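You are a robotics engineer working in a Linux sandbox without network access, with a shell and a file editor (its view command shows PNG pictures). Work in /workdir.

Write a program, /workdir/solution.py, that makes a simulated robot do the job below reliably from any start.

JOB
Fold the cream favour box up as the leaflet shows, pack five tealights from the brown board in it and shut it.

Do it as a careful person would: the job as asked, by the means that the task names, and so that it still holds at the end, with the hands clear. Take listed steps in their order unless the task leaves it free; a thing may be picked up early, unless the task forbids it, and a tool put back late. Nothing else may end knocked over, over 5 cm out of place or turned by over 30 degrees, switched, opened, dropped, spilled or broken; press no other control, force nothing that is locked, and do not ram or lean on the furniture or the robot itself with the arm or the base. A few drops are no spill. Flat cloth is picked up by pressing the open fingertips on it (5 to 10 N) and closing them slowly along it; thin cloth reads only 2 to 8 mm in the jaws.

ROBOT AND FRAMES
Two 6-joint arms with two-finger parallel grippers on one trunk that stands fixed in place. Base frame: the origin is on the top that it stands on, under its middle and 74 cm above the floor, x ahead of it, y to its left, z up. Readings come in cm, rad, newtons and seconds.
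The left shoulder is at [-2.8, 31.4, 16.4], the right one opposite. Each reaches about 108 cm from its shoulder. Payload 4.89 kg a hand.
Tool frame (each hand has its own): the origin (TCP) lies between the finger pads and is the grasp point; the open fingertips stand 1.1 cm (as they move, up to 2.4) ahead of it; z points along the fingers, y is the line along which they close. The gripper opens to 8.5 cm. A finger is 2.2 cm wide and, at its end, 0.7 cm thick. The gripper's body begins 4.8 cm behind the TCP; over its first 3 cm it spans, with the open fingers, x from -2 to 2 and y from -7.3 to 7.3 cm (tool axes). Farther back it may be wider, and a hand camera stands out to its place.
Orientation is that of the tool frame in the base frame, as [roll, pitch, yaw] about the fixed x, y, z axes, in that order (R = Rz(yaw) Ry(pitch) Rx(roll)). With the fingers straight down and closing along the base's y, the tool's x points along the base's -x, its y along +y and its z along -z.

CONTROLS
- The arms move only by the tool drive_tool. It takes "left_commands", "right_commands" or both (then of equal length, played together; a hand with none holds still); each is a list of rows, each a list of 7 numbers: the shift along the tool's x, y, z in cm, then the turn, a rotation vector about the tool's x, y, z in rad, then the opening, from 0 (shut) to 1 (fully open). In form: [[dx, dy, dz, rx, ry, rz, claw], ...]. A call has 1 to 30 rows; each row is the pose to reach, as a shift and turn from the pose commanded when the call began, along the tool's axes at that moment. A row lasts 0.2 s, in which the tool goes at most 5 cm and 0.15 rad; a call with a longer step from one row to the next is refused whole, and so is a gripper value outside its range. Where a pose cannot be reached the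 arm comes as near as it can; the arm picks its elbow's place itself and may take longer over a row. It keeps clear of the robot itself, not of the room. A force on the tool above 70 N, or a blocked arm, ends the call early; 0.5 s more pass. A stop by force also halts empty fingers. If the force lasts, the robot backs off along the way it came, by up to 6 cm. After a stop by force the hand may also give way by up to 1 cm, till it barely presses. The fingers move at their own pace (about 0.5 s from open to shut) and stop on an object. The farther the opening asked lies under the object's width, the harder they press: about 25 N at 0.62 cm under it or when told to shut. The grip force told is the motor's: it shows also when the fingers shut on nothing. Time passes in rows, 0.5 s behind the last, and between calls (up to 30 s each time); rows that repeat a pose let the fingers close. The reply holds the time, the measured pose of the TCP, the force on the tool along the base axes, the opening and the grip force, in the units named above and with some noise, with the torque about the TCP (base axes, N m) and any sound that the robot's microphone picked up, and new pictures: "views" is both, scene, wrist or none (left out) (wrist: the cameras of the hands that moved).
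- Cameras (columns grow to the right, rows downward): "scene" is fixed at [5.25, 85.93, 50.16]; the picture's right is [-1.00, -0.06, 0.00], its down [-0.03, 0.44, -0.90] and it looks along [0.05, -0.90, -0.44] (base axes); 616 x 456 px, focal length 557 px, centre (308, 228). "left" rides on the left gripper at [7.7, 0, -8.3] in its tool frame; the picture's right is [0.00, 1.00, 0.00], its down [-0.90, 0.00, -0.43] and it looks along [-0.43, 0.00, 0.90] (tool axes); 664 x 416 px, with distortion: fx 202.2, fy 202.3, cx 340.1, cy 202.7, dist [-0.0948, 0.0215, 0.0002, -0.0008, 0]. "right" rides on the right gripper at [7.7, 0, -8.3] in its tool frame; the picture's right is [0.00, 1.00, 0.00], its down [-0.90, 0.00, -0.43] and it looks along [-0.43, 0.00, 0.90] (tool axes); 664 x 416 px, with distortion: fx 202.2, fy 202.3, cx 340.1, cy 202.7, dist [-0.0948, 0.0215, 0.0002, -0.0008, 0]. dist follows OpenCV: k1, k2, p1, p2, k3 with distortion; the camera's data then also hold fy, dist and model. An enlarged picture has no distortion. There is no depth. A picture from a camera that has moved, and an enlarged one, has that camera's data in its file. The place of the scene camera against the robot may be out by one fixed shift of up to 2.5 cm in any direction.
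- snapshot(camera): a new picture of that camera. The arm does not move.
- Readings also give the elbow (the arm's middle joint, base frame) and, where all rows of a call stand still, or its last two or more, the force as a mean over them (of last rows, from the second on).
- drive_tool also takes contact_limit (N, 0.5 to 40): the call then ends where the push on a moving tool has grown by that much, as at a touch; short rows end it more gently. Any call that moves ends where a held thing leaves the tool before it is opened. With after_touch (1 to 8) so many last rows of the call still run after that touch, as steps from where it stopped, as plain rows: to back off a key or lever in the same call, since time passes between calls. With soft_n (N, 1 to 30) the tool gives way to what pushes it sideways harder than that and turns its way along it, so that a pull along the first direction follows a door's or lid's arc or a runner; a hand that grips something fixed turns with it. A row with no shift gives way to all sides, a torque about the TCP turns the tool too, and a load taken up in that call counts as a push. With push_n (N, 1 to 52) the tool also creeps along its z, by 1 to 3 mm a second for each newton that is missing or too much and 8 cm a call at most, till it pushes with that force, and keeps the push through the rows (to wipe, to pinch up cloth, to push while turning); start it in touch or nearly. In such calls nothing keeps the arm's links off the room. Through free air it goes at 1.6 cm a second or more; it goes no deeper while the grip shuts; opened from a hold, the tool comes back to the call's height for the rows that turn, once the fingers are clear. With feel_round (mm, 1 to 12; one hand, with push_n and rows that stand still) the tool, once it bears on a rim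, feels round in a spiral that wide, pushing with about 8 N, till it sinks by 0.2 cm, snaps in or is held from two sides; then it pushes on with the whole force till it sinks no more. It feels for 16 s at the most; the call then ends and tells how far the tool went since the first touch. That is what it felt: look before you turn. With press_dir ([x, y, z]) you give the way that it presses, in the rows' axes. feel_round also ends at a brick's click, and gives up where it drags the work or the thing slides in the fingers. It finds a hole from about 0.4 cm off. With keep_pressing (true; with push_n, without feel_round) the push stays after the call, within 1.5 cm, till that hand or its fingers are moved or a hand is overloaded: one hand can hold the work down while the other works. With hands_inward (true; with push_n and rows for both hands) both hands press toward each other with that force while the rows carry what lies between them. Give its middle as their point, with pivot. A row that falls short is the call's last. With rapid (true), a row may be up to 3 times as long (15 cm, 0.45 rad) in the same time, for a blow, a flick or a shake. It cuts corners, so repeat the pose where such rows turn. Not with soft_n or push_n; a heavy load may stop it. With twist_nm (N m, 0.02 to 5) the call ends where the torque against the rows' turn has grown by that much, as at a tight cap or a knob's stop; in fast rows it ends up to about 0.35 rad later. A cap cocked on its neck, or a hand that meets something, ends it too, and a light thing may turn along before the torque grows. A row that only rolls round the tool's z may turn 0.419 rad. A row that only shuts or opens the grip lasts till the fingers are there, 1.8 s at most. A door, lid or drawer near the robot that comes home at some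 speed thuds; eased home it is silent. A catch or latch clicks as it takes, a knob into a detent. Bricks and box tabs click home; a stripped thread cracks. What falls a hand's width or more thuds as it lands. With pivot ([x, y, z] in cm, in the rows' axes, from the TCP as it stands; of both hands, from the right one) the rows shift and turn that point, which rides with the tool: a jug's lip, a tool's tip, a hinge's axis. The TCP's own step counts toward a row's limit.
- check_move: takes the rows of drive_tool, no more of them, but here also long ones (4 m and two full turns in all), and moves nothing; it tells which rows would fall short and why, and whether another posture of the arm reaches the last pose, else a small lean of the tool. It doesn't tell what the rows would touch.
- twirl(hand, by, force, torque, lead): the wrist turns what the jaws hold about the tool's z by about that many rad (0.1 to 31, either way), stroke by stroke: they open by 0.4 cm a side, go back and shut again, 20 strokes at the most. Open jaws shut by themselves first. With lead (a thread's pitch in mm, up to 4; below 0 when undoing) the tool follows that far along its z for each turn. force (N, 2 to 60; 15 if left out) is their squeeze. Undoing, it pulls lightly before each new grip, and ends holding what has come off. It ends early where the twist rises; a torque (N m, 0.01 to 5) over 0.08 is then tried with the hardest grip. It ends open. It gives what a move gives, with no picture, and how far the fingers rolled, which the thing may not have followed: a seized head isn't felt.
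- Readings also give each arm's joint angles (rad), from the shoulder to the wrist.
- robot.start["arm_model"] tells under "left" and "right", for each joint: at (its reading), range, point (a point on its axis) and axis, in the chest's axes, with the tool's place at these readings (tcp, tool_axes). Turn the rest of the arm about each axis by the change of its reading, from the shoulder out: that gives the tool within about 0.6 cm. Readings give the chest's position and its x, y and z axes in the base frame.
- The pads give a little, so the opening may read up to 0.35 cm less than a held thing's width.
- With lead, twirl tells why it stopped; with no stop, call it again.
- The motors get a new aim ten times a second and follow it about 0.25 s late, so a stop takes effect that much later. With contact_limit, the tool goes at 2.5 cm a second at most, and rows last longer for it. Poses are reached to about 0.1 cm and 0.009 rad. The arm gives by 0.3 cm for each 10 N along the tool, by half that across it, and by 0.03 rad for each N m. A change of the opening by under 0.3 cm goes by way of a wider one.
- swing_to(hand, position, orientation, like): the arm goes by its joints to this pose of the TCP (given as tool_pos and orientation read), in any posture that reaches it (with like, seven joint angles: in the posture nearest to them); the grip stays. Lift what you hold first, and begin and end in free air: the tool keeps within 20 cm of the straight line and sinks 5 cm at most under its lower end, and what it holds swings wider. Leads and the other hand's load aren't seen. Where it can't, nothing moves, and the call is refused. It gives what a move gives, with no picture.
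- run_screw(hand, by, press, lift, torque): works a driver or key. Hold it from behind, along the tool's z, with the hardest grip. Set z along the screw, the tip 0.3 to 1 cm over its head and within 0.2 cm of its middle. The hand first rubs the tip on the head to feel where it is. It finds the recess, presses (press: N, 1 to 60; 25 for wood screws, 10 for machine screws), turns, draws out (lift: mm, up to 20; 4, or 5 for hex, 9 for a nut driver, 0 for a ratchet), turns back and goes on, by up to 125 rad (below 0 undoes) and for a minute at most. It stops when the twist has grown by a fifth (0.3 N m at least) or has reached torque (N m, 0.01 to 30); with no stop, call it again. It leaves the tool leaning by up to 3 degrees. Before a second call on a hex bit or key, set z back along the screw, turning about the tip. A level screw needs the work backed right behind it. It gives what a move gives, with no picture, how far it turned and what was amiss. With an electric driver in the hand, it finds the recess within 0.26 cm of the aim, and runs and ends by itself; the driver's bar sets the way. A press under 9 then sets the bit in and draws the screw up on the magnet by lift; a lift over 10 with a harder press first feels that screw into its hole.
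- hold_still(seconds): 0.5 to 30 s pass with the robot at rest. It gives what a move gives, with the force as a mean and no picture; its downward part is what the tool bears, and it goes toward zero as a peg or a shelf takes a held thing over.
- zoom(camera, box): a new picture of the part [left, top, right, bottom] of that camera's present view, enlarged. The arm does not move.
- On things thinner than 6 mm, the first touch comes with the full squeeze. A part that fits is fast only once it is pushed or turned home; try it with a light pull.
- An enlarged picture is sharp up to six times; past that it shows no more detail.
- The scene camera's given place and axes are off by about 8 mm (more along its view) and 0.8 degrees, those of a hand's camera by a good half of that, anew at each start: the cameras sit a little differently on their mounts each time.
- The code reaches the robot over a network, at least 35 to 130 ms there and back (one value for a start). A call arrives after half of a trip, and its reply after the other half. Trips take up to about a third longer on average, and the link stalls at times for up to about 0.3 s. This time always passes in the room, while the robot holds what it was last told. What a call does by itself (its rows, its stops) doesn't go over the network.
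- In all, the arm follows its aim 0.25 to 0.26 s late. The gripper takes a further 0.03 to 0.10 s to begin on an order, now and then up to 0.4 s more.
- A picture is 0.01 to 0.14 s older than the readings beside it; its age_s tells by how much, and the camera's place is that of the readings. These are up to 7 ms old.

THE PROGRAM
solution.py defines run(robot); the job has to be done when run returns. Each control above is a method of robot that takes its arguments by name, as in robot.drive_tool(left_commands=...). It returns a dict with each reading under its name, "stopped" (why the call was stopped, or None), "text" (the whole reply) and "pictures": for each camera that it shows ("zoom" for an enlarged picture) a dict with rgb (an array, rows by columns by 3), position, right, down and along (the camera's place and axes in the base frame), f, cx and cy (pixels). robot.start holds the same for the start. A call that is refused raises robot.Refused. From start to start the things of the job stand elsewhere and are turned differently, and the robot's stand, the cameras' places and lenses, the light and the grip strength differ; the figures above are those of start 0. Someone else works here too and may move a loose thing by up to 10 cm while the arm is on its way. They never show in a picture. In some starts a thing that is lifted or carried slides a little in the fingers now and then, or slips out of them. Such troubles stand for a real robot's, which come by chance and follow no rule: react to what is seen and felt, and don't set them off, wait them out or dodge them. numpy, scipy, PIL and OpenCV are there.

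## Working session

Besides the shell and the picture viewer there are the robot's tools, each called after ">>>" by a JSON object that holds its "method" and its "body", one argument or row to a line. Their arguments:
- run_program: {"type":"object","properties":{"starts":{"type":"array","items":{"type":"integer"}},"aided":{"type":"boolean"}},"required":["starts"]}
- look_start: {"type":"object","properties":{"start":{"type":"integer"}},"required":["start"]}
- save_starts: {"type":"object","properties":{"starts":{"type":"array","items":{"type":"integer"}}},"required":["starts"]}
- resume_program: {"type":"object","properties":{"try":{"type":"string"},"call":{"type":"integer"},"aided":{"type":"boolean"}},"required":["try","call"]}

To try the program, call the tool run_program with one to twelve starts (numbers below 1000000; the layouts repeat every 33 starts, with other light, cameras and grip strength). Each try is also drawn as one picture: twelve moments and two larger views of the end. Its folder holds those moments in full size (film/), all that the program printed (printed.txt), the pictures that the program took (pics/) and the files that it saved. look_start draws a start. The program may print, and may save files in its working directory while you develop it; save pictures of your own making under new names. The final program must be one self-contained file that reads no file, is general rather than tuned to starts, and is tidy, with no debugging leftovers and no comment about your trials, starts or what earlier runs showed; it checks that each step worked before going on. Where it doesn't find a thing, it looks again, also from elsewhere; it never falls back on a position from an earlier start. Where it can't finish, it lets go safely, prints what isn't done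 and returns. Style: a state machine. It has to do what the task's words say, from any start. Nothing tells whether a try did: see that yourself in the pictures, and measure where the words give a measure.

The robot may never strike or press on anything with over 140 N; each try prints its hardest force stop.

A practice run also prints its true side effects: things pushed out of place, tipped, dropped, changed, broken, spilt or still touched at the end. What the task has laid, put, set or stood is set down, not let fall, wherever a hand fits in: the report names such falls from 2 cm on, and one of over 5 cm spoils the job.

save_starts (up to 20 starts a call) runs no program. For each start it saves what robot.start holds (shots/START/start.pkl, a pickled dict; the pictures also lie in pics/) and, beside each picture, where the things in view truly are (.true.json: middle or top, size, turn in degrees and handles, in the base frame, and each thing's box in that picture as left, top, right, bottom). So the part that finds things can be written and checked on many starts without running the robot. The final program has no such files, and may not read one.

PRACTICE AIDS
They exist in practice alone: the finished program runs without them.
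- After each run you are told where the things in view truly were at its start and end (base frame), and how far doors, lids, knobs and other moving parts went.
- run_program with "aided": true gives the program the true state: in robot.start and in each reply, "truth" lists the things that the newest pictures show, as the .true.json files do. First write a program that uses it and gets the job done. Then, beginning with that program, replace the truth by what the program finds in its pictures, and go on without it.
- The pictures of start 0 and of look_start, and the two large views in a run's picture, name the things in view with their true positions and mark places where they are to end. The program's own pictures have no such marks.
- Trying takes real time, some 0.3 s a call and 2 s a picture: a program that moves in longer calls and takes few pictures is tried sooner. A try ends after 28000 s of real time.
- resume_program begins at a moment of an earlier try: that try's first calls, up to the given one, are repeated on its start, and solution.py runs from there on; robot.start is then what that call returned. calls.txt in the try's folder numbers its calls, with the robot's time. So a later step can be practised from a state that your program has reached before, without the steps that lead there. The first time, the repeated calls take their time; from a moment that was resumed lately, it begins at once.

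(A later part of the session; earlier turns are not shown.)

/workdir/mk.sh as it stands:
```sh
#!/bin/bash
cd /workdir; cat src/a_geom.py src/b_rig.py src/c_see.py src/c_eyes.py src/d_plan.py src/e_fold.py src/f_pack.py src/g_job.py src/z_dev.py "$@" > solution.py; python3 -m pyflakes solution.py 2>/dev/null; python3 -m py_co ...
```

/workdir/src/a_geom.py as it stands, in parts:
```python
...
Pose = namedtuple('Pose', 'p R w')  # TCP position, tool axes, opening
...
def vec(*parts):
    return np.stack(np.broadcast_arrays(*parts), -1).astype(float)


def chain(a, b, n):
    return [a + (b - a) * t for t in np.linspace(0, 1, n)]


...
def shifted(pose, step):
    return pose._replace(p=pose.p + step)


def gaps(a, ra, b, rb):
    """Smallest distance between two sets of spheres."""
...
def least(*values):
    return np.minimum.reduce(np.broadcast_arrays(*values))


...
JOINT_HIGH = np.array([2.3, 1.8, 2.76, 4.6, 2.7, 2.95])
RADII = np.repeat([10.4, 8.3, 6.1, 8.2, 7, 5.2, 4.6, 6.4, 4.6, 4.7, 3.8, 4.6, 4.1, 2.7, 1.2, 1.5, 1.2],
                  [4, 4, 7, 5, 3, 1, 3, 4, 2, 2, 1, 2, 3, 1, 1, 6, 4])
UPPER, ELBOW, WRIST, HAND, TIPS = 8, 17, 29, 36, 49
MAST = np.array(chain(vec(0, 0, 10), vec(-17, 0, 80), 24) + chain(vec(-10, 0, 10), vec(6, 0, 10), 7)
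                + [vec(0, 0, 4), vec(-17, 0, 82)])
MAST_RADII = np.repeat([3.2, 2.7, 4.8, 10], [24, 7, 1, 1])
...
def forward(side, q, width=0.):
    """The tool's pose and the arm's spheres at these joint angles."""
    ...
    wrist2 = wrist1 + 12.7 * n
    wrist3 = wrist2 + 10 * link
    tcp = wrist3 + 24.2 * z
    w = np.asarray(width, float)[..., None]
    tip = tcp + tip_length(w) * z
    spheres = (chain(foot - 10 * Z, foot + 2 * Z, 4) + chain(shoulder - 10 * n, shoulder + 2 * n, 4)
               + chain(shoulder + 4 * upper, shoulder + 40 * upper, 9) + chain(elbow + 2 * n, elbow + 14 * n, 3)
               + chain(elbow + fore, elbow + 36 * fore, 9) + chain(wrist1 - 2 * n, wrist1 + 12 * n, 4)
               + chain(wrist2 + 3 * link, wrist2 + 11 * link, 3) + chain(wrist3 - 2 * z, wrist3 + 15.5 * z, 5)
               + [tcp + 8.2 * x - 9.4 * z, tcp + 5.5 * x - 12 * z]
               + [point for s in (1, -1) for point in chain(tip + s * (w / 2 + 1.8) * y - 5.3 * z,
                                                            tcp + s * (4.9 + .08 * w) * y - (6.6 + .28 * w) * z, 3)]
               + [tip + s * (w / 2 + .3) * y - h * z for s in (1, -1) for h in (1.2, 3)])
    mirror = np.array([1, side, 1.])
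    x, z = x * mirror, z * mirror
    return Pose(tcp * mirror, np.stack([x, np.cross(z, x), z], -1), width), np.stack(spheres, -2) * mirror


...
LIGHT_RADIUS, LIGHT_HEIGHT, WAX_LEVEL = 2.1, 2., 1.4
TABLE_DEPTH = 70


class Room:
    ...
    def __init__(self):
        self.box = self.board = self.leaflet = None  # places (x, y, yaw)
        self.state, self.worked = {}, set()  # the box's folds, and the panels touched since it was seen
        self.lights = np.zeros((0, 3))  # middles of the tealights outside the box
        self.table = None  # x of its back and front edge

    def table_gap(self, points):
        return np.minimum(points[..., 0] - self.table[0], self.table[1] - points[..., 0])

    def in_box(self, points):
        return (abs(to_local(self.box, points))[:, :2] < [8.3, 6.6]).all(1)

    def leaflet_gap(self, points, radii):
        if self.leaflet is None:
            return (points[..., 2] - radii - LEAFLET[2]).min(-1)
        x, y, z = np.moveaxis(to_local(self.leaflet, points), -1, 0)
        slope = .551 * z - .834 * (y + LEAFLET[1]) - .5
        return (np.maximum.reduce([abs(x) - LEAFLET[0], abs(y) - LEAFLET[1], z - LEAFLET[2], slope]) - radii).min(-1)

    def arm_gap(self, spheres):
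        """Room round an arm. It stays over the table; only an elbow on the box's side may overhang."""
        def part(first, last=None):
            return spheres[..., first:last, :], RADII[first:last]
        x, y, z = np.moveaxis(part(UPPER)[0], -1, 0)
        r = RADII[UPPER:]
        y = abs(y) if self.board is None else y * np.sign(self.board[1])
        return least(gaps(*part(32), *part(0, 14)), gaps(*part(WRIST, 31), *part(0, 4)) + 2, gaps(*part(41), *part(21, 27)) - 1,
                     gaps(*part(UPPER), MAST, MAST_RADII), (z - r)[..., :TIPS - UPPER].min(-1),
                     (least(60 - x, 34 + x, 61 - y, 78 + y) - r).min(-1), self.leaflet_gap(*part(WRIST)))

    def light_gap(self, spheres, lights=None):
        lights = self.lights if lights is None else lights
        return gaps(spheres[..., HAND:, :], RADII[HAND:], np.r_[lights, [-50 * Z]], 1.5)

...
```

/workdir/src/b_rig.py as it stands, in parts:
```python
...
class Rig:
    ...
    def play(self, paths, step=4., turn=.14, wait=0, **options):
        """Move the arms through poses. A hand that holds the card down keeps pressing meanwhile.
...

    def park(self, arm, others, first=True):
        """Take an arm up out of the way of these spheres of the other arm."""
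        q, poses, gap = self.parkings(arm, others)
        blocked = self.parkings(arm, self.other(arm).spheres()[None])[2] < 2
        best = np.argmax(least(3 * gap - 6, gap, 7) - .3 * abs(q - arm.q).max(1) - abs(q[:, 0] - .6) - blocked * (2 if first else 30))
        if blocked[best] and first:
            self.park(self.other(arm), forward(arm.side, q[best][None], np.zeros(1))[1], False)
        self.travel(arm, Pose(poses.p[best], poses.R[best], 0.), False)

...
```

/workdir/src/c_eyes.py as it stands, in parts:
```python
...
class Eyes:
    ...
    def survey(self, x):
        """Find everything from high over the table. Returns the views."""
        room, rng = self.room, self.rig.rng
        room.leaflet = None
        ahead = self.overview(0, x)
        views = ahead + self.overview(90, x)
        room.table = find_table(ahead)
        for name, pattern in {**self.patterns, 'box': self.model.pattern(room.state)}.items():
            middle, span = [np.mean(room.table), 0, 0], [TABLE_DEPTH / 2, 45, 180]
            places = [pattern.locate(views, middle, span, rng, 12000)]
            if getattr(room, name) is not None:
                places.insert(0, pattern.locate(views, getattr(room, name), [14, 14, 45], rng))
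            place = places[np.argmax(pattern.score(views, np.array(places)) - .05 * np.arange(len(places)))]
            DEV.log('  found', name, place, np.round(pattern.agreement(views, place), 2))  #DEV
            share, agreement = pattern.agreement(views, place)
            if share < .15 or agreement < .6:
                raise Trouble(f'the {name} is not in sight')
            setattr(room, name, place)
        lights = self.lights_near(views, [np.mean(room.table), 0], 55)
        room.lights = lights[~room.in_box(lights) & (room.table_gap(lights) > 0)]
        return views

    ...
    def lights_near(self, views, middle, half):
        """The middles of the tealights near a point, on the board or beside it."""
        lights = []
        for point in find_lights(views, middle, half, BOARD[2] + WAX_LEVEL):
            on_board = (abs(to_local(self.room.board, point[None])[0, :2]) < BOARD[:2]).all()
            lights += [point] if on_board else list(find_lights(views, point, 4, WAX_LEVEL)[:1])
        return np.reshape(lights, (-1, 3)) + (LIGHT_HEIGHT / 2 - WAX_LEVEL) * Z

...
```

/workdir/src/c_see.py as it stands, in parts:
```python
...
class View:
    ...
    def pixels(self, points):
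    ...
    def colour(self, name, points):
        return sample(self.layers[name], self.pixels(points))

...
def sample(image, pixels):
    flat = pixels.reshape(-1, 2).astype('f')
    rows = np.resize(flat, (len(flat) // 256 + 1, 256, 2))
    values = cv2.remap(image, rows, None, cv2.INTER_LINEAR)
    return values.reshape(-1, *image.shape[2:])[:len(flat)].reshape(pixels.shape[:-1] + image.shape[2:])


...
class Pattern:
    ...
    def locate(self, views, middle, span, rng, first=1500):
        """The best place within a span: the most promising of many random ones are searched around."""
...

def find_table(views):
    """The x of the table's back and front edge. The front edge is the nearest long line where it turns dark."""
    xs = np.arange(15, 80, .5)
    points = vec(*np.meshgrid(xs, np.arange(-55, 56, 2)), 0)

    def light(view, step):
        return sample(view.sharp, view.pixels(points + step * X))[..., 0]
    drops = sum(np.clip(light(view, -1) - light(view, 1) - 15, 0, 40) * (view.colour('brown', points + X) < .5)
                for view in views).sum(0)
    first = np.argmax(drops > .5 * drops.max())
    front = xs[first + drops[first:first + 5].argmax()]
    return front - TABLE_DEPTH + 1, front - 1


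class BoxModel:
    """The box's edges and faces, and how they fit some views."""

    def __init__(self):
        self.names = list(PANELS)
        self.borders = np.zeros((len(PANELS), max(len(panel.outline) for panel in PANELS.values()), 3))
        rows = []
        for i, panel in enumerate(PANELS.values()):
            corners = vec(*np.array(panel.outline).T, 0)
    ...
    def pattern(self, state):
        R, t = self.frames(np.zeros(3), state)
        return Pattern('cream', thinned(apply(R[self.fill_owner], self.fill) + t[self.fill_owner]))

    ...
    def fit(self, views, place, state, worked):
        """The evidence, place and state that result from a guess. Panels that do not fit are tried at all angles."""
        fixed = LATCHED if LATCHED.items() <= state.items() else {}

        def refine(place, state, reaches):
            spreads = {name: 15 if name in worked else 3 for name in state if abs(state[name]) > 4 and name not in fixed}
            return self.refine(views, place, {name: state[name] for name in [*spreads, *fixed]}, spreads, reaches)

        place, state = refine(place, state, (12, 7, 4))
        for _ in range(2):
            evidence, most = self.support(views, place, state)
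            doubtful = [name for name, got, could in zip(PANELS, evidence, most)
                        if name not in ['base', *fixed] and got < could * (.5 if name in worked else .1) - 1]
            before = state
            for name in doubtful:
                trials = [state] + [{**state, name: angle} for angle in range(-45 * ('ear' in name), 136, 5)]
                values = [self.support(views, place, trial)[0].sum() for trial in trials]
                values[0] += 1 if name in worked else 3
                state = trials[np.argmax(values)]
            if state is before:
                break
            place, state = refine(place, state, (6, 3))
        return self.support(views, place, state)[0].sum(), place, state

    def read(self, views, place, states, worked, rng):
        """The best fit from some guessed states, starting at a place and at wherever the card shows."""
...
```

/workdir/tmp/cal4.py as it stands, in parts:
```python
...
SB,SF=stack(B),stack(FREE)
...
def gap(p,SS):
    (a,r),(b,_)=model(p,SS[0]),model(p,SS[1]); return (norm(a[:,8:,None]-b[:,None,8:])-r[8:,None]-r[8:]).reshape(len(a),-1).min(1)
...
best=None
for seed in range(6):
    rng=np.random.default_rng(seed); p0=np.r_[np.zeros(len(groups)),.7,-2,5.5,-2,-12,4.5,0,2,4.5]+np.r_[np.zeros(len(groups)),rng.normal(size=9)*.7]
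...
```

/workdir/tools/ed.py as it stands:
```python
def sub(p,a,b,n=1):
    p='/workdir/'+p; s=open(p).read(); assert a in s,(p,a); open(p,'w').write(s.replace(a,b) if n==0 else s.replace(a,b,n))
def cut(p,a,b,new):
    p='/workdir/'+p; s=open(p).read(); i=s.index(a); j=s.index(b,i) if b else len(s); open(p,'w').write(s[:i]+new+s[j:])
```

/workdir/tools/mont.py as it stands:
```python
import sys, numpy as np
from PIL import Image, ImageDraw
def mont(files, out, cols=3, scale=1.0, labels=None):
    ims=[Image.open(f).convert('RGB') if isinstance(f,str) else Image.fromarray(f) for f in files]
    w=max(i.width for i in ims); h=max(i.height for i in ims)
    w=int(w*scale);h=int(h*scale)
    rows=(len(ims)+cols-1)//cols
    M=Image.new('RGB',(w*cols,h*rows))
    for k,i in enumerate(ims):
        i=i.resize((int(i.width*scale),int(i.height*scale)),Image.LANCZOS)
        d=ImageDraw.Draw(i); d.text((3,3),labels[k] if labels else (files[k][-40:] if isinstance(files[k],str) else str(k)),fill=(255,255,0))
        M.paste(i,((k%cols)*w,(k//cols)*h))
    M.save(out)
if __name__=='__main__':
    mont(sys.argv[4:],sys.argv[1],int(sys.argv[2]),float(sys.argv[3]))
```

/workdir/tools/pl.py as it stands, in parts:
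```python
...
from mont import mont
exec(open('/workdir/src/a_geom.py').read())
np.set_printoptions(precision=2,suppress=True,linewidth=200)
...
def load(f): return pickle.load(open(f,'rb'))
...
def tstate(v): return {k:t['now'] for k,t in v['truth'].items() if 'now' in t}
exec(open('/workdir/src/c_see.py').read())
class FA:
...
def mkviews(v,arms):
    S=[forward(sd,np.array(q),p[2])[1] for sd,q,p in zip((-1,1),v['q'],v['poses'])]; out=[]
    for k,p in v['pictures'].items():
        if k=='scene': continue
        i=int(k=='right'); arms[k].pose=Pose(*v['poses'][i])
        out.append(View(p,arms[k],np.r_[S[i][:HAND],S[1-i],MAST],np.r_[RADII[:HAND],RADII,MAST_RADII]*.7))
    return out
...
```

```bash
cd /workdir && cat >> tmp/cal4.py <<'E'
for e in ([-1.1,-3,6,0,-12,0,0,0,0],[-1.1,-3,6,0,-12,0,1.5,2,5.2],[-1.1,-3,6,-1,-11,5,1.5,2,5.2]):
    p=np.r_[np.zeros(len(groups)),e]; g=gap(p,SB); print(np.percentile(g,[5,50,95]),np.sort(g)[-8:])
for d29,d39 in ((.8,0),(.8,.5),(1.2,.4)):
    p=np.r_[d29,0,0,0,0,d39,0,0,0,0,-1.1,-3,6,0,-12,0,0,0,0]; g=gap(p,SB); print(d29,d39,np.percentile(g,[5,50,95]),np.sort(g)[-8:])
E
sed -i 's/for seed in range(6)/for seed in range(1)/' tmp/cal4.py; python3 tmp/cal4.py | sed 's/np.float64//g' | tail -6; python3 -c "
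exec(open('/workdir/tools/pl.py').read()); print(list(enumerate(RADII))[28:44])" | sed 's/np.float64//g'
```

```text
[-2.09 -1.23  0.22] [0.66 0.7  0.7  0.8  0.99 1.23 1.23 1.38]
[-2.09 -1.24  0.22] [0.66 0.68 0.7  0.7  0.8  0.99 1.23 1.23]
[-2.76 -1.34 -0.67] [-0.45 -0.42 -0.41 -0.36 -0.35 -0.29 -0.23 -0.02]
0.8 0 [-2.71 -1.32  0.14] [0.58 0.66 0.7  0.7  0.8  0.99 1.23 1.23]
0.8 0.5 [-2.75 -1.35 -0.18] [0.03 0.08 0.2  0.2  0.3  0.49 0.73 0.73]
1.2 0.4 [-3.13 -1.36 -0.17] [0.11 0.13 0.3  0.3  0.4  0.59 0.83 0.83]
[(28, (6.4)), (29, (6.4)), (30, (6.4)), (31, (4.6)), (32, (4.6)), (33, (4.7)), (34, (4.7)), (35, (3.8)), (36, (4.6)), (37, (4.6)), (38, (4.1)), (39, (4.1)), (40, (4.1)), (41, (2.7)), (42, (1.2)), (43, (1.5))]
```

```bash
cd /workdir && cat >> tmp/cal4.py <<'E'
for e in ([-1.1,-3,6,-1,-11,5,0,0,0],[-1.1,-3,5.8,-1,-11,4.7,0,0,0],[-1.1,-3,5.7,-1.5,-11,4.2,0,0,0]):
    p=np.r_[np.zeros(len(groups)),e]; g=gap(p,SB); print(np.percentile(g,[5,50,95]),np.sort(g)[-8:])
E
python3 tmp/cal4.py | sed 's/np.float64//g' | tail -3
```

```text
[-2.76 -1.31 -0.51] [-0.42 -0.41 -0.36 -0.35 -0.29 -0.23 -0.02  0.13]
[-2.48 -1.24 -0.36] [-0.2  -0.15 -0.15 -0.15 -0.09 -0.02  0.13  0.27]
[-2.33 -1.22 -0.36] [-0.1  -0.1  -0.05 -0.05 -0.02 -0.    0.13  0.44]
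```

```bash
cd /workdir && python3 - <<'E'
import sys,pickle; sys.path.insert(0,'tools')
from ed import *
G='src/a_geom.py'
cut(G,"RADII = np.repeat(","MAST = np.array",'''RADII = np.repeat([10.4, 8.3, 6.1, 8.2, 7, 5.2, 4.6, 6.4, 4.6, 5.8, 4.7, 3.8, 4.6, 4.1, 4.7, 2.7, 1.2, 1.5, 1.2],
                  [4, 4, 7, 5, 3, 1, 3, 4, 2, 1, 2, 1, 2, 3, 1, 1, 1, 6, 4])
UPPER, ELBOW, WRIST, HAND, TIPS = 8, 17, 29, 37, 51
''')
sub(G,"""               + chain(wrist2 + 3 * link, wrist2 + 11 * link, 3) + chain(wrist3 - 2 * z, wrist3 + 15.5 * z, 5)
               + [tcp + 8.2 * x - 9.4 * z, tcp + 5.5 * x - 12 * z]""","""               + [wrist2 - 1.8 * n - 3 * link] + chain(wrist2 + 3 * link, wrist2 + 11 * link, 3)
               + chain(wrist3 - 2 * z, wrist3 + 15.5 * z, 5)
               + [tcp - x - 11 * z, tcp + 8.2 * x - 9.4 * z, tcp + 5.5 * x - 12 * z]""")
sub(G,"TABLE_DEPTH = 70\n","TABLE = np.array([35, 59.7])  # half depth, half width\n")
sub(G,"        self.table = None  # x of its back and front edge\n","        self.table = None  # its middle (x, y)\n")
cut(G,"    def table_gap(self","    def in_box",'''    def table_gap(self, points):
        return TABLE[0] - 1 - abs(points[..., 0] - self.table[0])

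''')
cut(G,"    def arm_gap(self, spheres):","    def light_gap",'''    def furniture_gap(self, points):
        """A wall stands behind the leaflet and a rack along the board's side of the table. On the other
        side, a cabinet stands along the half that is next to the wall."""
        if self.leaflet is None or self.board is None:
            return least(60 - points[..., 0], 34 + points[..., 0], 59 - abs(points[..., 1]))
        x = (points[..., 0] - self.table[0]) * np.sign(self.leaflet[0] - self.table[0])
        y = (points[..., 1] - self.table[1]) * np.sign(self.board[1])
        return least(TABLE[0] - x, TABLE[1] + 2.5 - y, np.maximum(TABLE[1] + 2.5 + y, least(-x, 80 + y)))

    def arm_gap(self, spheres):
        """Room round an arm: to itself, the mast, the table, the furniture and the leaflet."""
        def part(first, last=None):
            return spheres[..., first:last, :], RADII[first:last]
        moving, radii = part(UPPER, TIPS)
        return least(gaps(*part(32), *part(0, 14)), gaps(*part(WRIST, 31), *part(0, 4)) + 2,
                     gaps(*part(42), *part(21, 27)) - 1, gaps(*part(UPPER), MAST, MAST_RADII),
                     (np.minimum(moving[..., 2], self.furniture_gap(moving)) - radii).min(-1), self.leaflet_gap(*part(WRIST)))

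''')
S='src/c_see.py'
cut(S,'def find_table(views):','class BoxModel:','''def find_table(views):
    """The table's middle. Its front edge is the nearest long line where the pictures turn dark."""
    def drops(points, out):
        def light(view, step):
            return sample(view.sharp, view.pixels(points + step * out))[..., 0]
        return sum(np.clip(light(view, -1) - light(view, 1) - 15, 0, 40) * (view.colour('brown', points + out) < .5)
                   for view in views).sum(0)

    xs, ys = np.arange(15, 80, .5), np.arange(-9, 9, .5)
    ahead = drops(vec(*np.meshgrid(xs, np.arange(-55, 56, 2)), 0), X)
    first = np.argmax(ahead > .5 * ahead.max())
    front = xs[first + ahead[first:first + 5].argmax()]
    lines = vec(*np.meshgrid(ys, front - np.arange(2, 20))[::-1], 0)
    return np.array([front - TABLE[0], ys[sum(drops(lines + side * TABLE[1] * Y, side * Y) for side in (-1, 1)).argmax()]])


''')
sub(S,"""                        if name not in ['base', *fixed] and got""","""                        if name in {*worked, *state} - {*fixed} and got""")
E='src/c_eyes.py'
sub(E,"middle, span = [np.mean(room.table), 0, 0], [TABLE_DEPTH / 2, 45, 180]\n            places = [pattern.locate(views, middle, span, rng, 12000)]","places = [pattern.locate(views, [*room.table, 0], [TABLE[0], 45, 180], rng, 12000)]")
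sub(E,"self.lights_near(views, [np.mean(room.table), 0], 55)","self.lights_near(views, room.table, TABLE[1])")
sub(E,"(room.table_gap(lights) > 0)","(room.table_gap(lights) > -1)")
sub('src/b_rig.py',"    def park(self, arm",'''    def draw_in(self):
        """Swing both arms level until they are over the table, and only then raise them."""
        for arm in self.arms:
            poses, spheres = forward(arm.side, arm.q + np.outer(np.arange(0, 1.6, .05), np.eye(6)[0]))
            inside = np.argmax((abs(spheres[:, ELBOW:, 1]) + RADII[ELBOW:]).max(1) < 56)
            self.play({arm: [Pose(p, R, 0.) for p, R in zip(poses.p[:inside + 1], poses.R)]})
        self.play({arm: [shifted(arm.aim, (44 - arm.aim.p[2]) * Z)] for arm in self.arms})

    def park(self, arm''')
E
cat > tmp/tb.py <<'E'
exec(open('/workdir/tools/pl.py').read())
I=load('tmp/index.pkl'); out=[]
for d in I:
    for f,v in I[d]:
        if v['tag']=='survey':
            v=load(f); arms={k:FA(k) for k in('left','right')}; W=mkviews(v,arms); out.append((int(d.split('start')[1]),*find_table(W).tolist()))
for d in glob.glob('runs/04[78]*'):
    arms={k:FA(k) for k in('left','right')}; W=[mkviews(load(f),arms)[0] for f in sorted(glob.glob(d+'/v*.pkl'))[:2]]; out.append((int(d.split('start')[1]),*find_table(W).tolist()))
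print(sorted(set(out)))
for d in sorted(glob.glob('shots/*'),key=lambda x:int(x.split('/')[1])):
    s=load(d+'/start.pkl')
    for h,side in (('left',-1),('right',1)):
        q=np.delete(s[h+'_joint angles'],2); poses,S=forward(side,q+np.outer(np.arange(0,1.6,.05),np.eye(6)[0])); ok=(abs(S[:,ELBOW:,1])+RADII[ELBOW:]).max(1)<56; i=ok.argmax()
        if not ok.any() or abs(poses.p[i,1])<36 and i: print(d,h,ok.any(),i,poses.p[i],end=' ; ')
E
python3 tmp/tb.py; grep -n "36\|49\|TIPS\|HAND" src/[b-f]*.py | grep -v "^src/c_see" | cut -c1-150
```

```text
[(1, 29.0, -2.0), (2, 29.0, 3.5), (2, 29.5, 3.5), (3, 30.0, 3.0), (4, 24.0, -1.5), (7, 29.0, 3.0), (11, 29.5, -7.0), (11, 30.0, -7.0), (14, -4.5, 0.5), (16, -5.5, 0.5), (17, 29.5, 3.5), (17, 30.0, 3.5), (21, -9.5, -3.0), (22, 24.0, -1.5), (23, 29.5, 3.5), (24, 24.5, -4.5), (25, 29.5, -1.5), (26, 29.5, 3.0), (28, 24.5, -1.5), (30, 24.0, -1.5), (34, 29.0, 0.0), (77, 28.5, -6.0), (110, 30.0, -7.5), (143, 29.5, -5.5)]
shots/0 right True 11 [ 53.64 -35.23  30.84] ; shots/10 right True 9 [ 54.02 -35.05  32.42] ; shots/18 right True 6 [ 51.2  -35.24  31.22] ; shots/19 left True 6 [61.63 34.89 29.56] ; shots/20 left True 6 [49.38 35.9  25.81] ; shots/25 right True 1 [ 52.71 -35.84  28.75] ; shots/36 right True 10 [ 54.57 -35.08  29.99] ; shots/42 right True 10 [ 56.72 -34.87  25.37] ; shots/43 right True 7 [ 47.9  -35.65  23.9 ] ; shots/44 right True 30 [ 60.01 -34.28  36.63] ; shots/47 left True 7 [48.62 35.31 23.77] ; shots/48 right True 1 [ 56.55 -34.9   23.36] ; shots/110 right True 8 [ 52.49 -35.16  27.96] ; shots/176 right True 10 [ 52.55 -34.67  32.2 ] ; shots/1008 right True 6 [ 53.22 -35.03  32.49] ; shots/1013 right True 7 [ 52.82 -34.61  25.22] ; shots/1014 right True 6 [ 54.31 -35.94  23.96] ; src/b_rig.py:79:                return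 self.play({arm: poses[done:] for arm, poses in rows.items()}, 4.9, .149, **options)
src/b_rig.py:175:        self.play({arm: [Pose(p[i], R[i], goal.w) for i in rows[1:]] + [goal]}, 4.9, .149, wait=1)
src/c_eyes.py:13:        return View(picture, arm, np.r_[arm.spheres()[:HAND], self.rig.other(arm).spheres(), MAST],
src/c_eyes.py:14:                    .7 * np.r_[RADII[:HAND], RADII, MAST_RADII])
src/c_eyes.py:47:            yaws = np.arange(0, 360, 30)
src/d_plan.py:112:        card = gaps(to_local(places, spheres[:, HAND:last]), RADII[HAND:last], shape, 0)
src/d_plan.py:129:                worker, free, roll = self.reach(room, side, places[rows], self.work(stances[rows], mark), shape, TIPS)
src/d_plan.py:133:                        room, -side, places[rows], self.guide(stances[rows], self.guides[i - self.held]), shape, TIPS)
src/e_fold.py:142:        self.follow([edge(a, 0, overlap, .3) for a in (12, 17, 23, 29, 36, 43, 50)], offset)
src/f_pack.py:40:        hand, radii = spheres[:, HAND:], RADII[HAND:]
```

```bash
cd /workdir && wc -l src/*.py && cat mk.sh && cat src/a_geom.py
```

```text
   355 src/a_geom.py
   201 src/b_rig.py
   152 src/c_eyes.py
   309 src/c_see.py
   262 src/d_plan.py
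   309 src/e_fold.py
    98 src/f_pack.py
     0 src/g_job.py
    30 src/x1.py
     9 src/x2.py
    47 src/x3.py
    50 src/y_truth.py
    41 src/z_dev.py
  1863 total
#!/bin/bash
cd /workdir; cat src/a_geom.py src/b_rig.py src/c_see.py src/c_eyes.py src/d_plan.py src/e_fold.py src/f_pack.py src/g_job.py src/z_dev.py "$@" > solution.py; python3 -m pyflakes solution.py 2>/dev/null; python3 -m py_compile solution.py
"""Fold the favour box as its leaflet shows, pack five tealights in it and shut it.

Lengths are in cm and angles in degrees, except joint angles. For every fold one hand presses the
card down while the other bends a panel well past its final angle, since creases spring back.
"""
import re
from collections import namedtuple

import cv2
import numpy as np
from scipy import ndimage, optimize
from scipy.spatial.transform import Rotation

X, Y, Z = np.eye(3)
Pose = namedtuple('Pose', 'p R w')  # TCP position, tool axes, opening


class Trouble(Exception):
    """A step cannot go on as planned."""


# ---------------------------------------------------------------- geometry

def norm(v):
    return np.sqrt(np.einsum('...i,...i', v, v))


def unit(v):
    v = np.asarray(v, float)
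    return v / np.maximum(norm(v), 1e-9)[..., None]


def sind(a):
    return np.sin(np.radians(a))


def cosd(a):
    return np.cos(np.radians(a))


def rot(axis, angle):
    return cv2.Rodrigues(unit(axis) * np.radians(angle))[0]


def rot_z(angle):
    c, s = cosd(angle), sind(angle)
    o = 0 * c
    return np.stack([np.stack(row, -1) for row in ((c, -s, o), (s, c, o), (o, o, o + 1))], -2)


def turn_between(a, b):
    return Rotation.from_matrix(a.T @ b).as_rotvec()


def frame(z, y):
    """Tool axes with the fingers along z, closing as nearly along y as they can."""
    z = unit(z)
    y = unit(y - z * (y * z).sum(-1, keepdims=True))
    return np.stack([np.cross(y, z), y, z], -1)


def apply(R, p):
    return (R @ np.asarray(p, float)[..., None])[..., 0]


def vec(*parts):
    return np.stack(np.broadcast_arrays(*parts), -1).astype(float)


def chain(a, b, n):
    return [a + (b - a) * t for t in np.linspace(0, 1, n)]


def rect(x0, x1, y0, y1):
    return [(x0, y0), (x1, y0), (x1, y1), (x0, y1)]


def to_world(place, points):
    """Points (n, 3) of a thing that stands at place = (x, y, yaw), or at each of many places."""
    place = np.asarray(place, float)
    return points @ np.swapaxes(rot_z(place[..., 2]), -1, -2) + (place * [1, 1, 0])[..., None, :]


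def to_local(place, points):
    place = np.asarray(place, float)
    return (points - (place * [1, 1, 0])[..., None, :]) @ rot_z(place[..., 2])


def pose_at(place, pose):
    place = np.asarray(place, float)
    turn = rot_z(place[..., 2])
    return Pose(apply(turn, pose.p) + place * [1, 1, 0], turn @ pose.R, pose.w)


def shifted(pose, step):
    return pose._replace(p=pose.p + step)


def gaps(a, ra, b, rb):
    """Smallest distance between two sets of spheres."""
    a, b = a.astype('f'), b.astype('f')
    d = a @ np.swapaxes(-2 * b, -1, -2)
    d += (a * a).sum(-1)[..., :, None]
    d += (b * b).sum(-1)[..., None, :]
    np.sqrt(np.abs(d, out=d), out=d)
    d -= np.add.outer(ra + np.zeros(a.shape[-2]), rb + np.zeros(b.shape[-2])).astype('f')
    return d.reshape(*d.shape[:-2], -1).min(-1)


def least(*values):
    return np.minimum.reduce(np.broadcast_arrays(*values))


def search(score, low, high, enough, rng, first=1200, rounds=14):
    """Evolutionary search in a box. score(candidates, floor) may skip what falls under floor."""
    low, high = np.array(low, float), np.array(high, float)
    new = rng.uniform(low, high, (first, len(low)))
    best, values = new[:0], np.zeros(0)
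    for i in range(rounds):
        values = np.r_[values, score(new, values[-1] if i else -15)]
        order = np.argsort(-values)[:40]
        best, values = np.r_[best, new][order], values[order]
        if values[0] > enough:
            break
        steps = rng.normal(size=(400, len(low))) * (rng.random((400, len(low))) < .4)
        new = np.clip(best[rng.integers(0, 40, 400)] + steps * (high - low) * .15 * .85 ** i, low, high)
    return values[0], best[0]


# ---------------------------------------------------------------- the robot's shape
# The left arm (side -1) mirrors the right one (side 1). An arm is a string of spheres:
# foot, shoulder, upper arm, elbow, forearm, wrist, gripper, camera and fingers.

FOOT = np.array([6, -42, 16.4])
JOINT_LOW = np.array([-1.6, -1.5, .4, -1, .45, -2.95])
JOINT_HIGH = np.array([2.3, 1.8, 2.76, 4.6, 2.7, 2.95])
RADII = np.repeat([10.4, 8.3, 6.1, 8.2, 7, 5.2, 4.6, 6.4, 4.6, 5.8, 4.7, 3.8, 4.6, 4.1, 4.7, 2.7, 1.2, 1.5, 1.2],
                  [4, 4, 7, 5, 3, 1, 3, 4, 2, 1, 2, 1, 2, 3, 1, 1, 1, 6, 4])
UPPER, ELBOW, WRIST, HAND, TIPS = 8, 17, 29, 37, 51
MAST = np.array(chain(vec(0, 0, 10), vec(-17, 0, 80), 24) + chain(vec(-10, 0, 10), vec(6, 0, 10), 7)
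                + [vec(0, 0, 4), vec(-17, 0, 82)])
MAST_RADII = np.repeat([3.2, 2.7, 4.8, 10], [24, 7, 1, 1])
TIP_CORNERS = np.array([[x, y, 0] for x in (1.1, -1.1) for y in (.65, -.65)])
STIFFNESS = 30  # N per cm


def tip_length(width):
    """How far the fingertips stand ahead of the TCP at this opening."""
    return 2.4 - 5.715 * (.995 - np.sqrt(1 - ((np.asarray(width) / 2 - .577) / 5.715) ** 2))


def tip_at(point, R, width):
    return Pose(point - tip_length(width) * R[..., 2], R, width)


def inverse(side, pose):
    """Joint angles for a pose, and whether they are usable."""
    mirror = np.array([1, side, 1.])
    z, x = pose.R[..., 2] * mirror, pose.R[..., 0] * mirror
    centre = pose.p * mirror - 24.2 * z - FOOT
    radius = norm(centre[..., :2])
    q1 = np.arctan2(centre[..., 1], centre[..., 0]) - np.arcsin(np.minimum(13.4 / radius, 1))
    q1 = (q1 + 2.2) % (2 * np.pi) - 2.2
    out = vec(np.cos(q1), np.sin(q1), 0)
    across = np.cross(Z, out)
    q5 = np.arccos(np.clip((z * across).sum(-1), -1, 1))
    link = unit(np.cross(z, across))
    pitch = np.arctan2(-link[..., 2], (link * out).sum(-1))
    wrist = centre - 10 * link
    u, h = (wrist * out).sum(-1), wrist[..., 2]
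    bend = (u * u + h * h - 42.5 ** 2 - 39.2 ** 2) / (2 * 42.5 * 39.2)
    q3 = np.arccos(np.clip(bend, -1, 1))
    q2 = np.arctan2(u, h) - np.arctan2(39.2 * np.sin(q3), 42.5 + 39.2 * np.cos(q3))
    q4 = (q2 + q3 - pitch + 1.335) % (2 * np.pi) - 1.335
    q6 = np.arctan2((np.cross(-link, x) * z).sum(-1), (-link * x).sum(-1))
    q = vec(q1, q2, q3, q4, q5, q6)
    return q, joints_usable(q) & (radius > 14)


def joints_usable(q, slack=0.):
    """Within the limits and away from singular postures."""
    q2, q23, pitch = q[..., 1], q[..., 1] + q[..., 2], q[..., 1] + q[..., 2] - q[..., 3]
    reach = 42.5 * np.sin(q2) + 39.2 * np.sin(q23) + 10 * np.cos(pitch)
    return (q > JOINT_LOW - slack).all(-1) & (q < JOINT_HIGH + slack).all(-1) & (reach > 8 - 30 * slack)


def forward(side, q, width=0.):
    """The tool's pose and the arm's spheres at these joint angles."""
    q1, q2, q3, q4, q5, q6 = (q[..., i, None] for i in range(6))
    out = np.cos(q1) * X + np.sin(q1) * Y
    n = np.cross(Z, out)
    upper = np.sin(q2) * out + np.cos(q2) * Z
    fore = np.sin(q2 + q3) * out + np.cos(q2 + q3) * Z
    pitch = q2 + q3 - q4
    link = np.cos(pitch) * out - np.sin(pitch) * Z
    z = n * np.cos(q5) - (np.sin(pitch) * out + np.cos(pitch) * Z) * np.sin(q5)
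    x = -link * np.cos(q6) - np.cross(z, link) * np.sin(q6)
    y = np.cross(z, x)
    foot = FOOT + 0 * out
    shoulder, elbow = foot + 13.8 * n, foot + .7 * n + 42.5 * upper
    wrist1 = elbow + 39.2 * fore
    wrist2 = wrist1 + 12.7 * n
    wrist3 = wrist2 + 10 * link
    tcp = wrist3 + 24.2 * z
    w = np.asarray(width, float)[..., None]
    tip = tcp + tip_length(w) * z
    spheres = (chain(foot - 10 * Z, foot + 2 * Z, 4) + chain(shoulder - 10 * n, shoulder + 2 * n, 4)
               + chain(shoulder + 4 * upper, shoulder + 40 * upper, 9) + chain(elbow + 2 * n, elbow + 14 * n, 3)
               + chain(elbow + fore, elbow + 36 * fore, 9) + chain(wrist1 - 2 * n, wrist1 + 12 * n, 4)
               + [wrist2 - 1.8 * n - 3 * link] + chain(wrist2 + 3 * link, wrist2 + 11 * link, 3)
               + chain(wrist3 - 2 * z, wrist3 + 15.5 * z, 5)
               + [tcp - x - 11 * z, tcp + 8.2 * x - 9.4 * z, tcp + 5.5 * x - 12 * z]
               + [point for s in (1, -1) for point in chain(tip + s * (w / 2 + 1.8) * y - 5.3 * z,
                                                            tcp + s * (4.9 + .08 * w) * y - (6.6 + .28 * w) * z, 3)]
               + [tip + s * (w / 2 + .3) * y - h * z for s in (1, -1) for h in (1.2, 3)])
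    mirror = np.array([1, side, 1.])
    x, z = x * mirror, z * mirror
    return Pose(tcp * mirror, np.stack([x, np.cross(z, x), z], -1), width), np.stack(spheres, -2) * mirror


def arm_gap(a, b):
    return np.minimum(gaps(a[..., ELBOW:, :], RADII[ELBOW:], b, RADII),
                      gaps(a[..., :ELBOW, :], RADII[:ELBOW], b[..., ELBOW:, :], RADII[ELBOW:]))


# ---------------------------------------------------------------- the box's shape
# Box frame: origin in the middle of the base, y toward the lid. A state maps panels to fold angles.

CARD = .3
Panel = namedtuple('Panel', 'parent hinge out length outline')
PANELS = {
    'base': Panel(None, 0 * X, X, 0, rect(-8.66, 8.66, -6.69, 6.66)),
    'front wall': Panel('base', -6.69 * Y, -Y, 5.29, rect(-8.66, 8.66, -11.98, -6.69)),
    'wall top': Panel('front wall', -11.98 * Y, -Y, .68, rect(-8.3, 8.3, -12.66, -11.98)),
    'inner wall': Panel('wall top', -12.66 * Y, -Y, 5.24, rect(-8.05, 8.05, -17.9, -12.66)),
    'back wall': Panel('base', 6.66 * Y, Y, 5.28, rect(-8.66, 8.66, 6.66, 11.94)),
    'lid': Panel('back wall', 11.94 * Y, Y, 12.46, rect(-8.18, 8.18, 11.94, 24.25)),
    'flap': Panel('lid', 24.25 * Y, Y, 4.45, [(-7.75, 24.25), (7.75, 24.25), (6.5, 28.7), (-6.5, 28.7)]),
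}
for sx, hand in ((-1, 'left'), (1, 'right')):
    PANELS[hand + ' side'] = Panel('base', sx * 8.66 * X, sx * X, 5.26, rect(sx * 8.66, sx * 13.92, -6.31, 6.31))
    PANELS[hand + ' wing'] = Panel('lid', sx * 8.18 * X, sx * X, 4.45, [
        (sx * x, y) for x, y in ((8.18, 12.45), (9.9, 13.3), (11.4, 14.9), (12.65, 17.4), (12.65, 21.85), (8.18, 23.8))])
    for sy, end in ((-1, 'front'), (1, 'back')):
        PANELS[f'{hand} {end} ear'] = Panel(hand + ' side', sy * 6.31 * Y, sy * Y, 5.9, [
            (sx * x, sy * y) for x, y in ((9, 6.31), (13.7, 6.31), (13.7, 10.7), (12.2, 12.2), (9, 12.2))])
SIDES = ['left side', 'right side']
EARS = ['left front ear', 'right front ear', 'left back ear', 'right back ear']
FRONT = ['front wall', 'wall top', 'inner wall']
WINGS = ['left wing', 'right wing']
LID_FLAPS = WINGS + ['flap']
LATCHED = dict.fromkeys(FRONT + SIDES + EARS[:2], 90)


def folded(name, points, state):
    """Where points of a panel of the flat blank come to lie."""
    points = np.array(points, float)
    while name != 'base':
        panel = PANELS[name]
        if state.get(name):
            hinge = panel.hinge + CARD / 2 * Z
            points = hinge + (points - hinge) @ rot(np.cross(panel.out, Z), state[name]).T
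        name = panel.parent
    return points


def standing_sides(state):
    return [name for name in SIDES if state.get(name, 0) > 50]


def along(outline, step):
    corners = np.array(outline, float)
    return np.concatenate([np.linspace(a, b, int(norm(b - a) / step) + 1, endpoint=False)
                           for a, b in zip(corners, np.roll(corners, -1, 0))])


def thinned(points):
    return points[np.unique(np.round(points / 1.5), axis=0, return_index=True)[1]]


def box_points(state):
    return thinned(np.concatenate([folded(name, vec(*along(panel.outline, 2.2).T, CARD / 2), state)
                                   for name, panel in PANELS.items()]))


def raised(points):
    return np.r_[points[points[:, 2] > 1.5], [-50 * Z]]


# ---------------------------------------------------------------- the room

BOARD = np.array([8.5, 12, .9])  # half width, half length, thickness
LEAFLET = np.array([21, 9.65, 26.5])  # half width, half depth, height
LIGHT_RADIUS, LIGHT_HEIGHT, WAX_LEVEL = 2.1, 2., 1.4
TABLE = np.array([35, 59.7])  # half depth, half width


class Room:
    """Where things were last seen, and how much room that leaves."""

    def __init__(self):
        self.box = self.board = self.leaflet = None  # places (x, y, yaw)
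        self.state, self.worked = {}, set()  # the box's folds, and the panels touched since it was seen
        self.lights = np.zeros((0, 3))  # middles of the tealights outside the box
        self.table = None  # its middle (x, y)

    def table_gap(self, points):
        return TABLE[0] - 1 - abs(points[..., 0] - self.table[0])

    def in_box(self, points):
        return (abs(to_local(self.box, points))[:, :2] < [8.3, 6.6]).all(1)

    def leaflet_gap(self, points, radii):
        if self.leaflet is None:
            return (points[..., 2] - radii - LEAFLET[2]).min(-1)
        x, y, z = np.moveaxis(to_local(self.leaflet, points), -1, 0)
        slope = .551 * z - .834 * (y + LEAFLET[1]) - .5
        return (np.maximum.reduce([abs(x) - LEAFLET[0], abs(y) - LEAFLET[1], z - LEAFLET[2], slope]) - radii).min(-1)

    def furniture_gap(self, points):
        """A wall stands behind the leaflet and a rack along the board's side of the table. On the other
        side, a cabinet stands along the half that is next to the wall."""
        if self.leaflet is None or self.board is None:
            return least(60 - points[..., 0], 34 + points[..., 0], 59 - abs(points[..., 1]))
        x = (points[..., 0] - self.table[0]) * np.sign(self.leaflet[0] - self.table[0])
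        y = (points[..., 1] - self.table[1]) * np.sign(self.board[1])
        return least(TABLE[0] - x, TABLE[1] + 2.5 - y, np.maximum(TABLE[1] + 2.5 + y, least(-x, 80 + y)))

    def arm_gap(self, spheres):
        """Room round an arm: to itself, the mast, the table, the furniture and the leaflet."""
        def part(first, last=None):
            return spheres[..., first:last, :], RADII[first:last]
        moving, radii = part(UPPER, TIPS)
        return least(gaps(*part(32), *part(0, 14)), gaps(*part(WRIST, 31), *part(0, 4)) + 2,
                     gaps(*part(42), *part(21, 27)) - 1, gaps(*part(UPPER), MAST, MAST_RADII),
                     (np.minimum(moving[..., 2], self.furniture_gap(moving)) - radii).min(-1), self.leaflet_gap(*part(WRIST)))

    def light_gap(self, spheres, lights=None):
        lights = self.lights if lights is None else lights
        return gaps(spheres[..., HAND:, :], RADII[HAND:], np.r_[lights, [-50 * Z]], 1.5)

    def box_gap(self, places, points):
        """Room round the box's points at each of these places. Flat card slides under the robot."""
        world, z = to_world(places, points), points[:, 2]
        beside = abs(to_local(self.board, world))[..., :2] - BOARD[:2]
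        beside = norm(np.maximum(beside, 0)) + np.minimum(beside.max(-1), 0)
        feet = norm(np.abs(world[..., :2] * [0, 1]) + world[..., :2] * [1, 0] - [FOOT[0], -FOOT[1]])
        high = z > 6.5
        return least(self.leaflet_gap(world, 0), np.maximum(beside, z - 3).min(-1),
                     (norm(world[..., :2]) - 5 + 20 * (z < .8)).min(-1), (feet - 10.8 + 11 * (z < 2)).min(-1),
                     gaps(world[:, high], 0, MAST, MAST_RADII) if high.any() else 9,
                     gaps(world, 0, np.r_[self.lights, [-50 * Z]], LIGHT_RADIUS),
                     self.table_gap(places) - 7)
```

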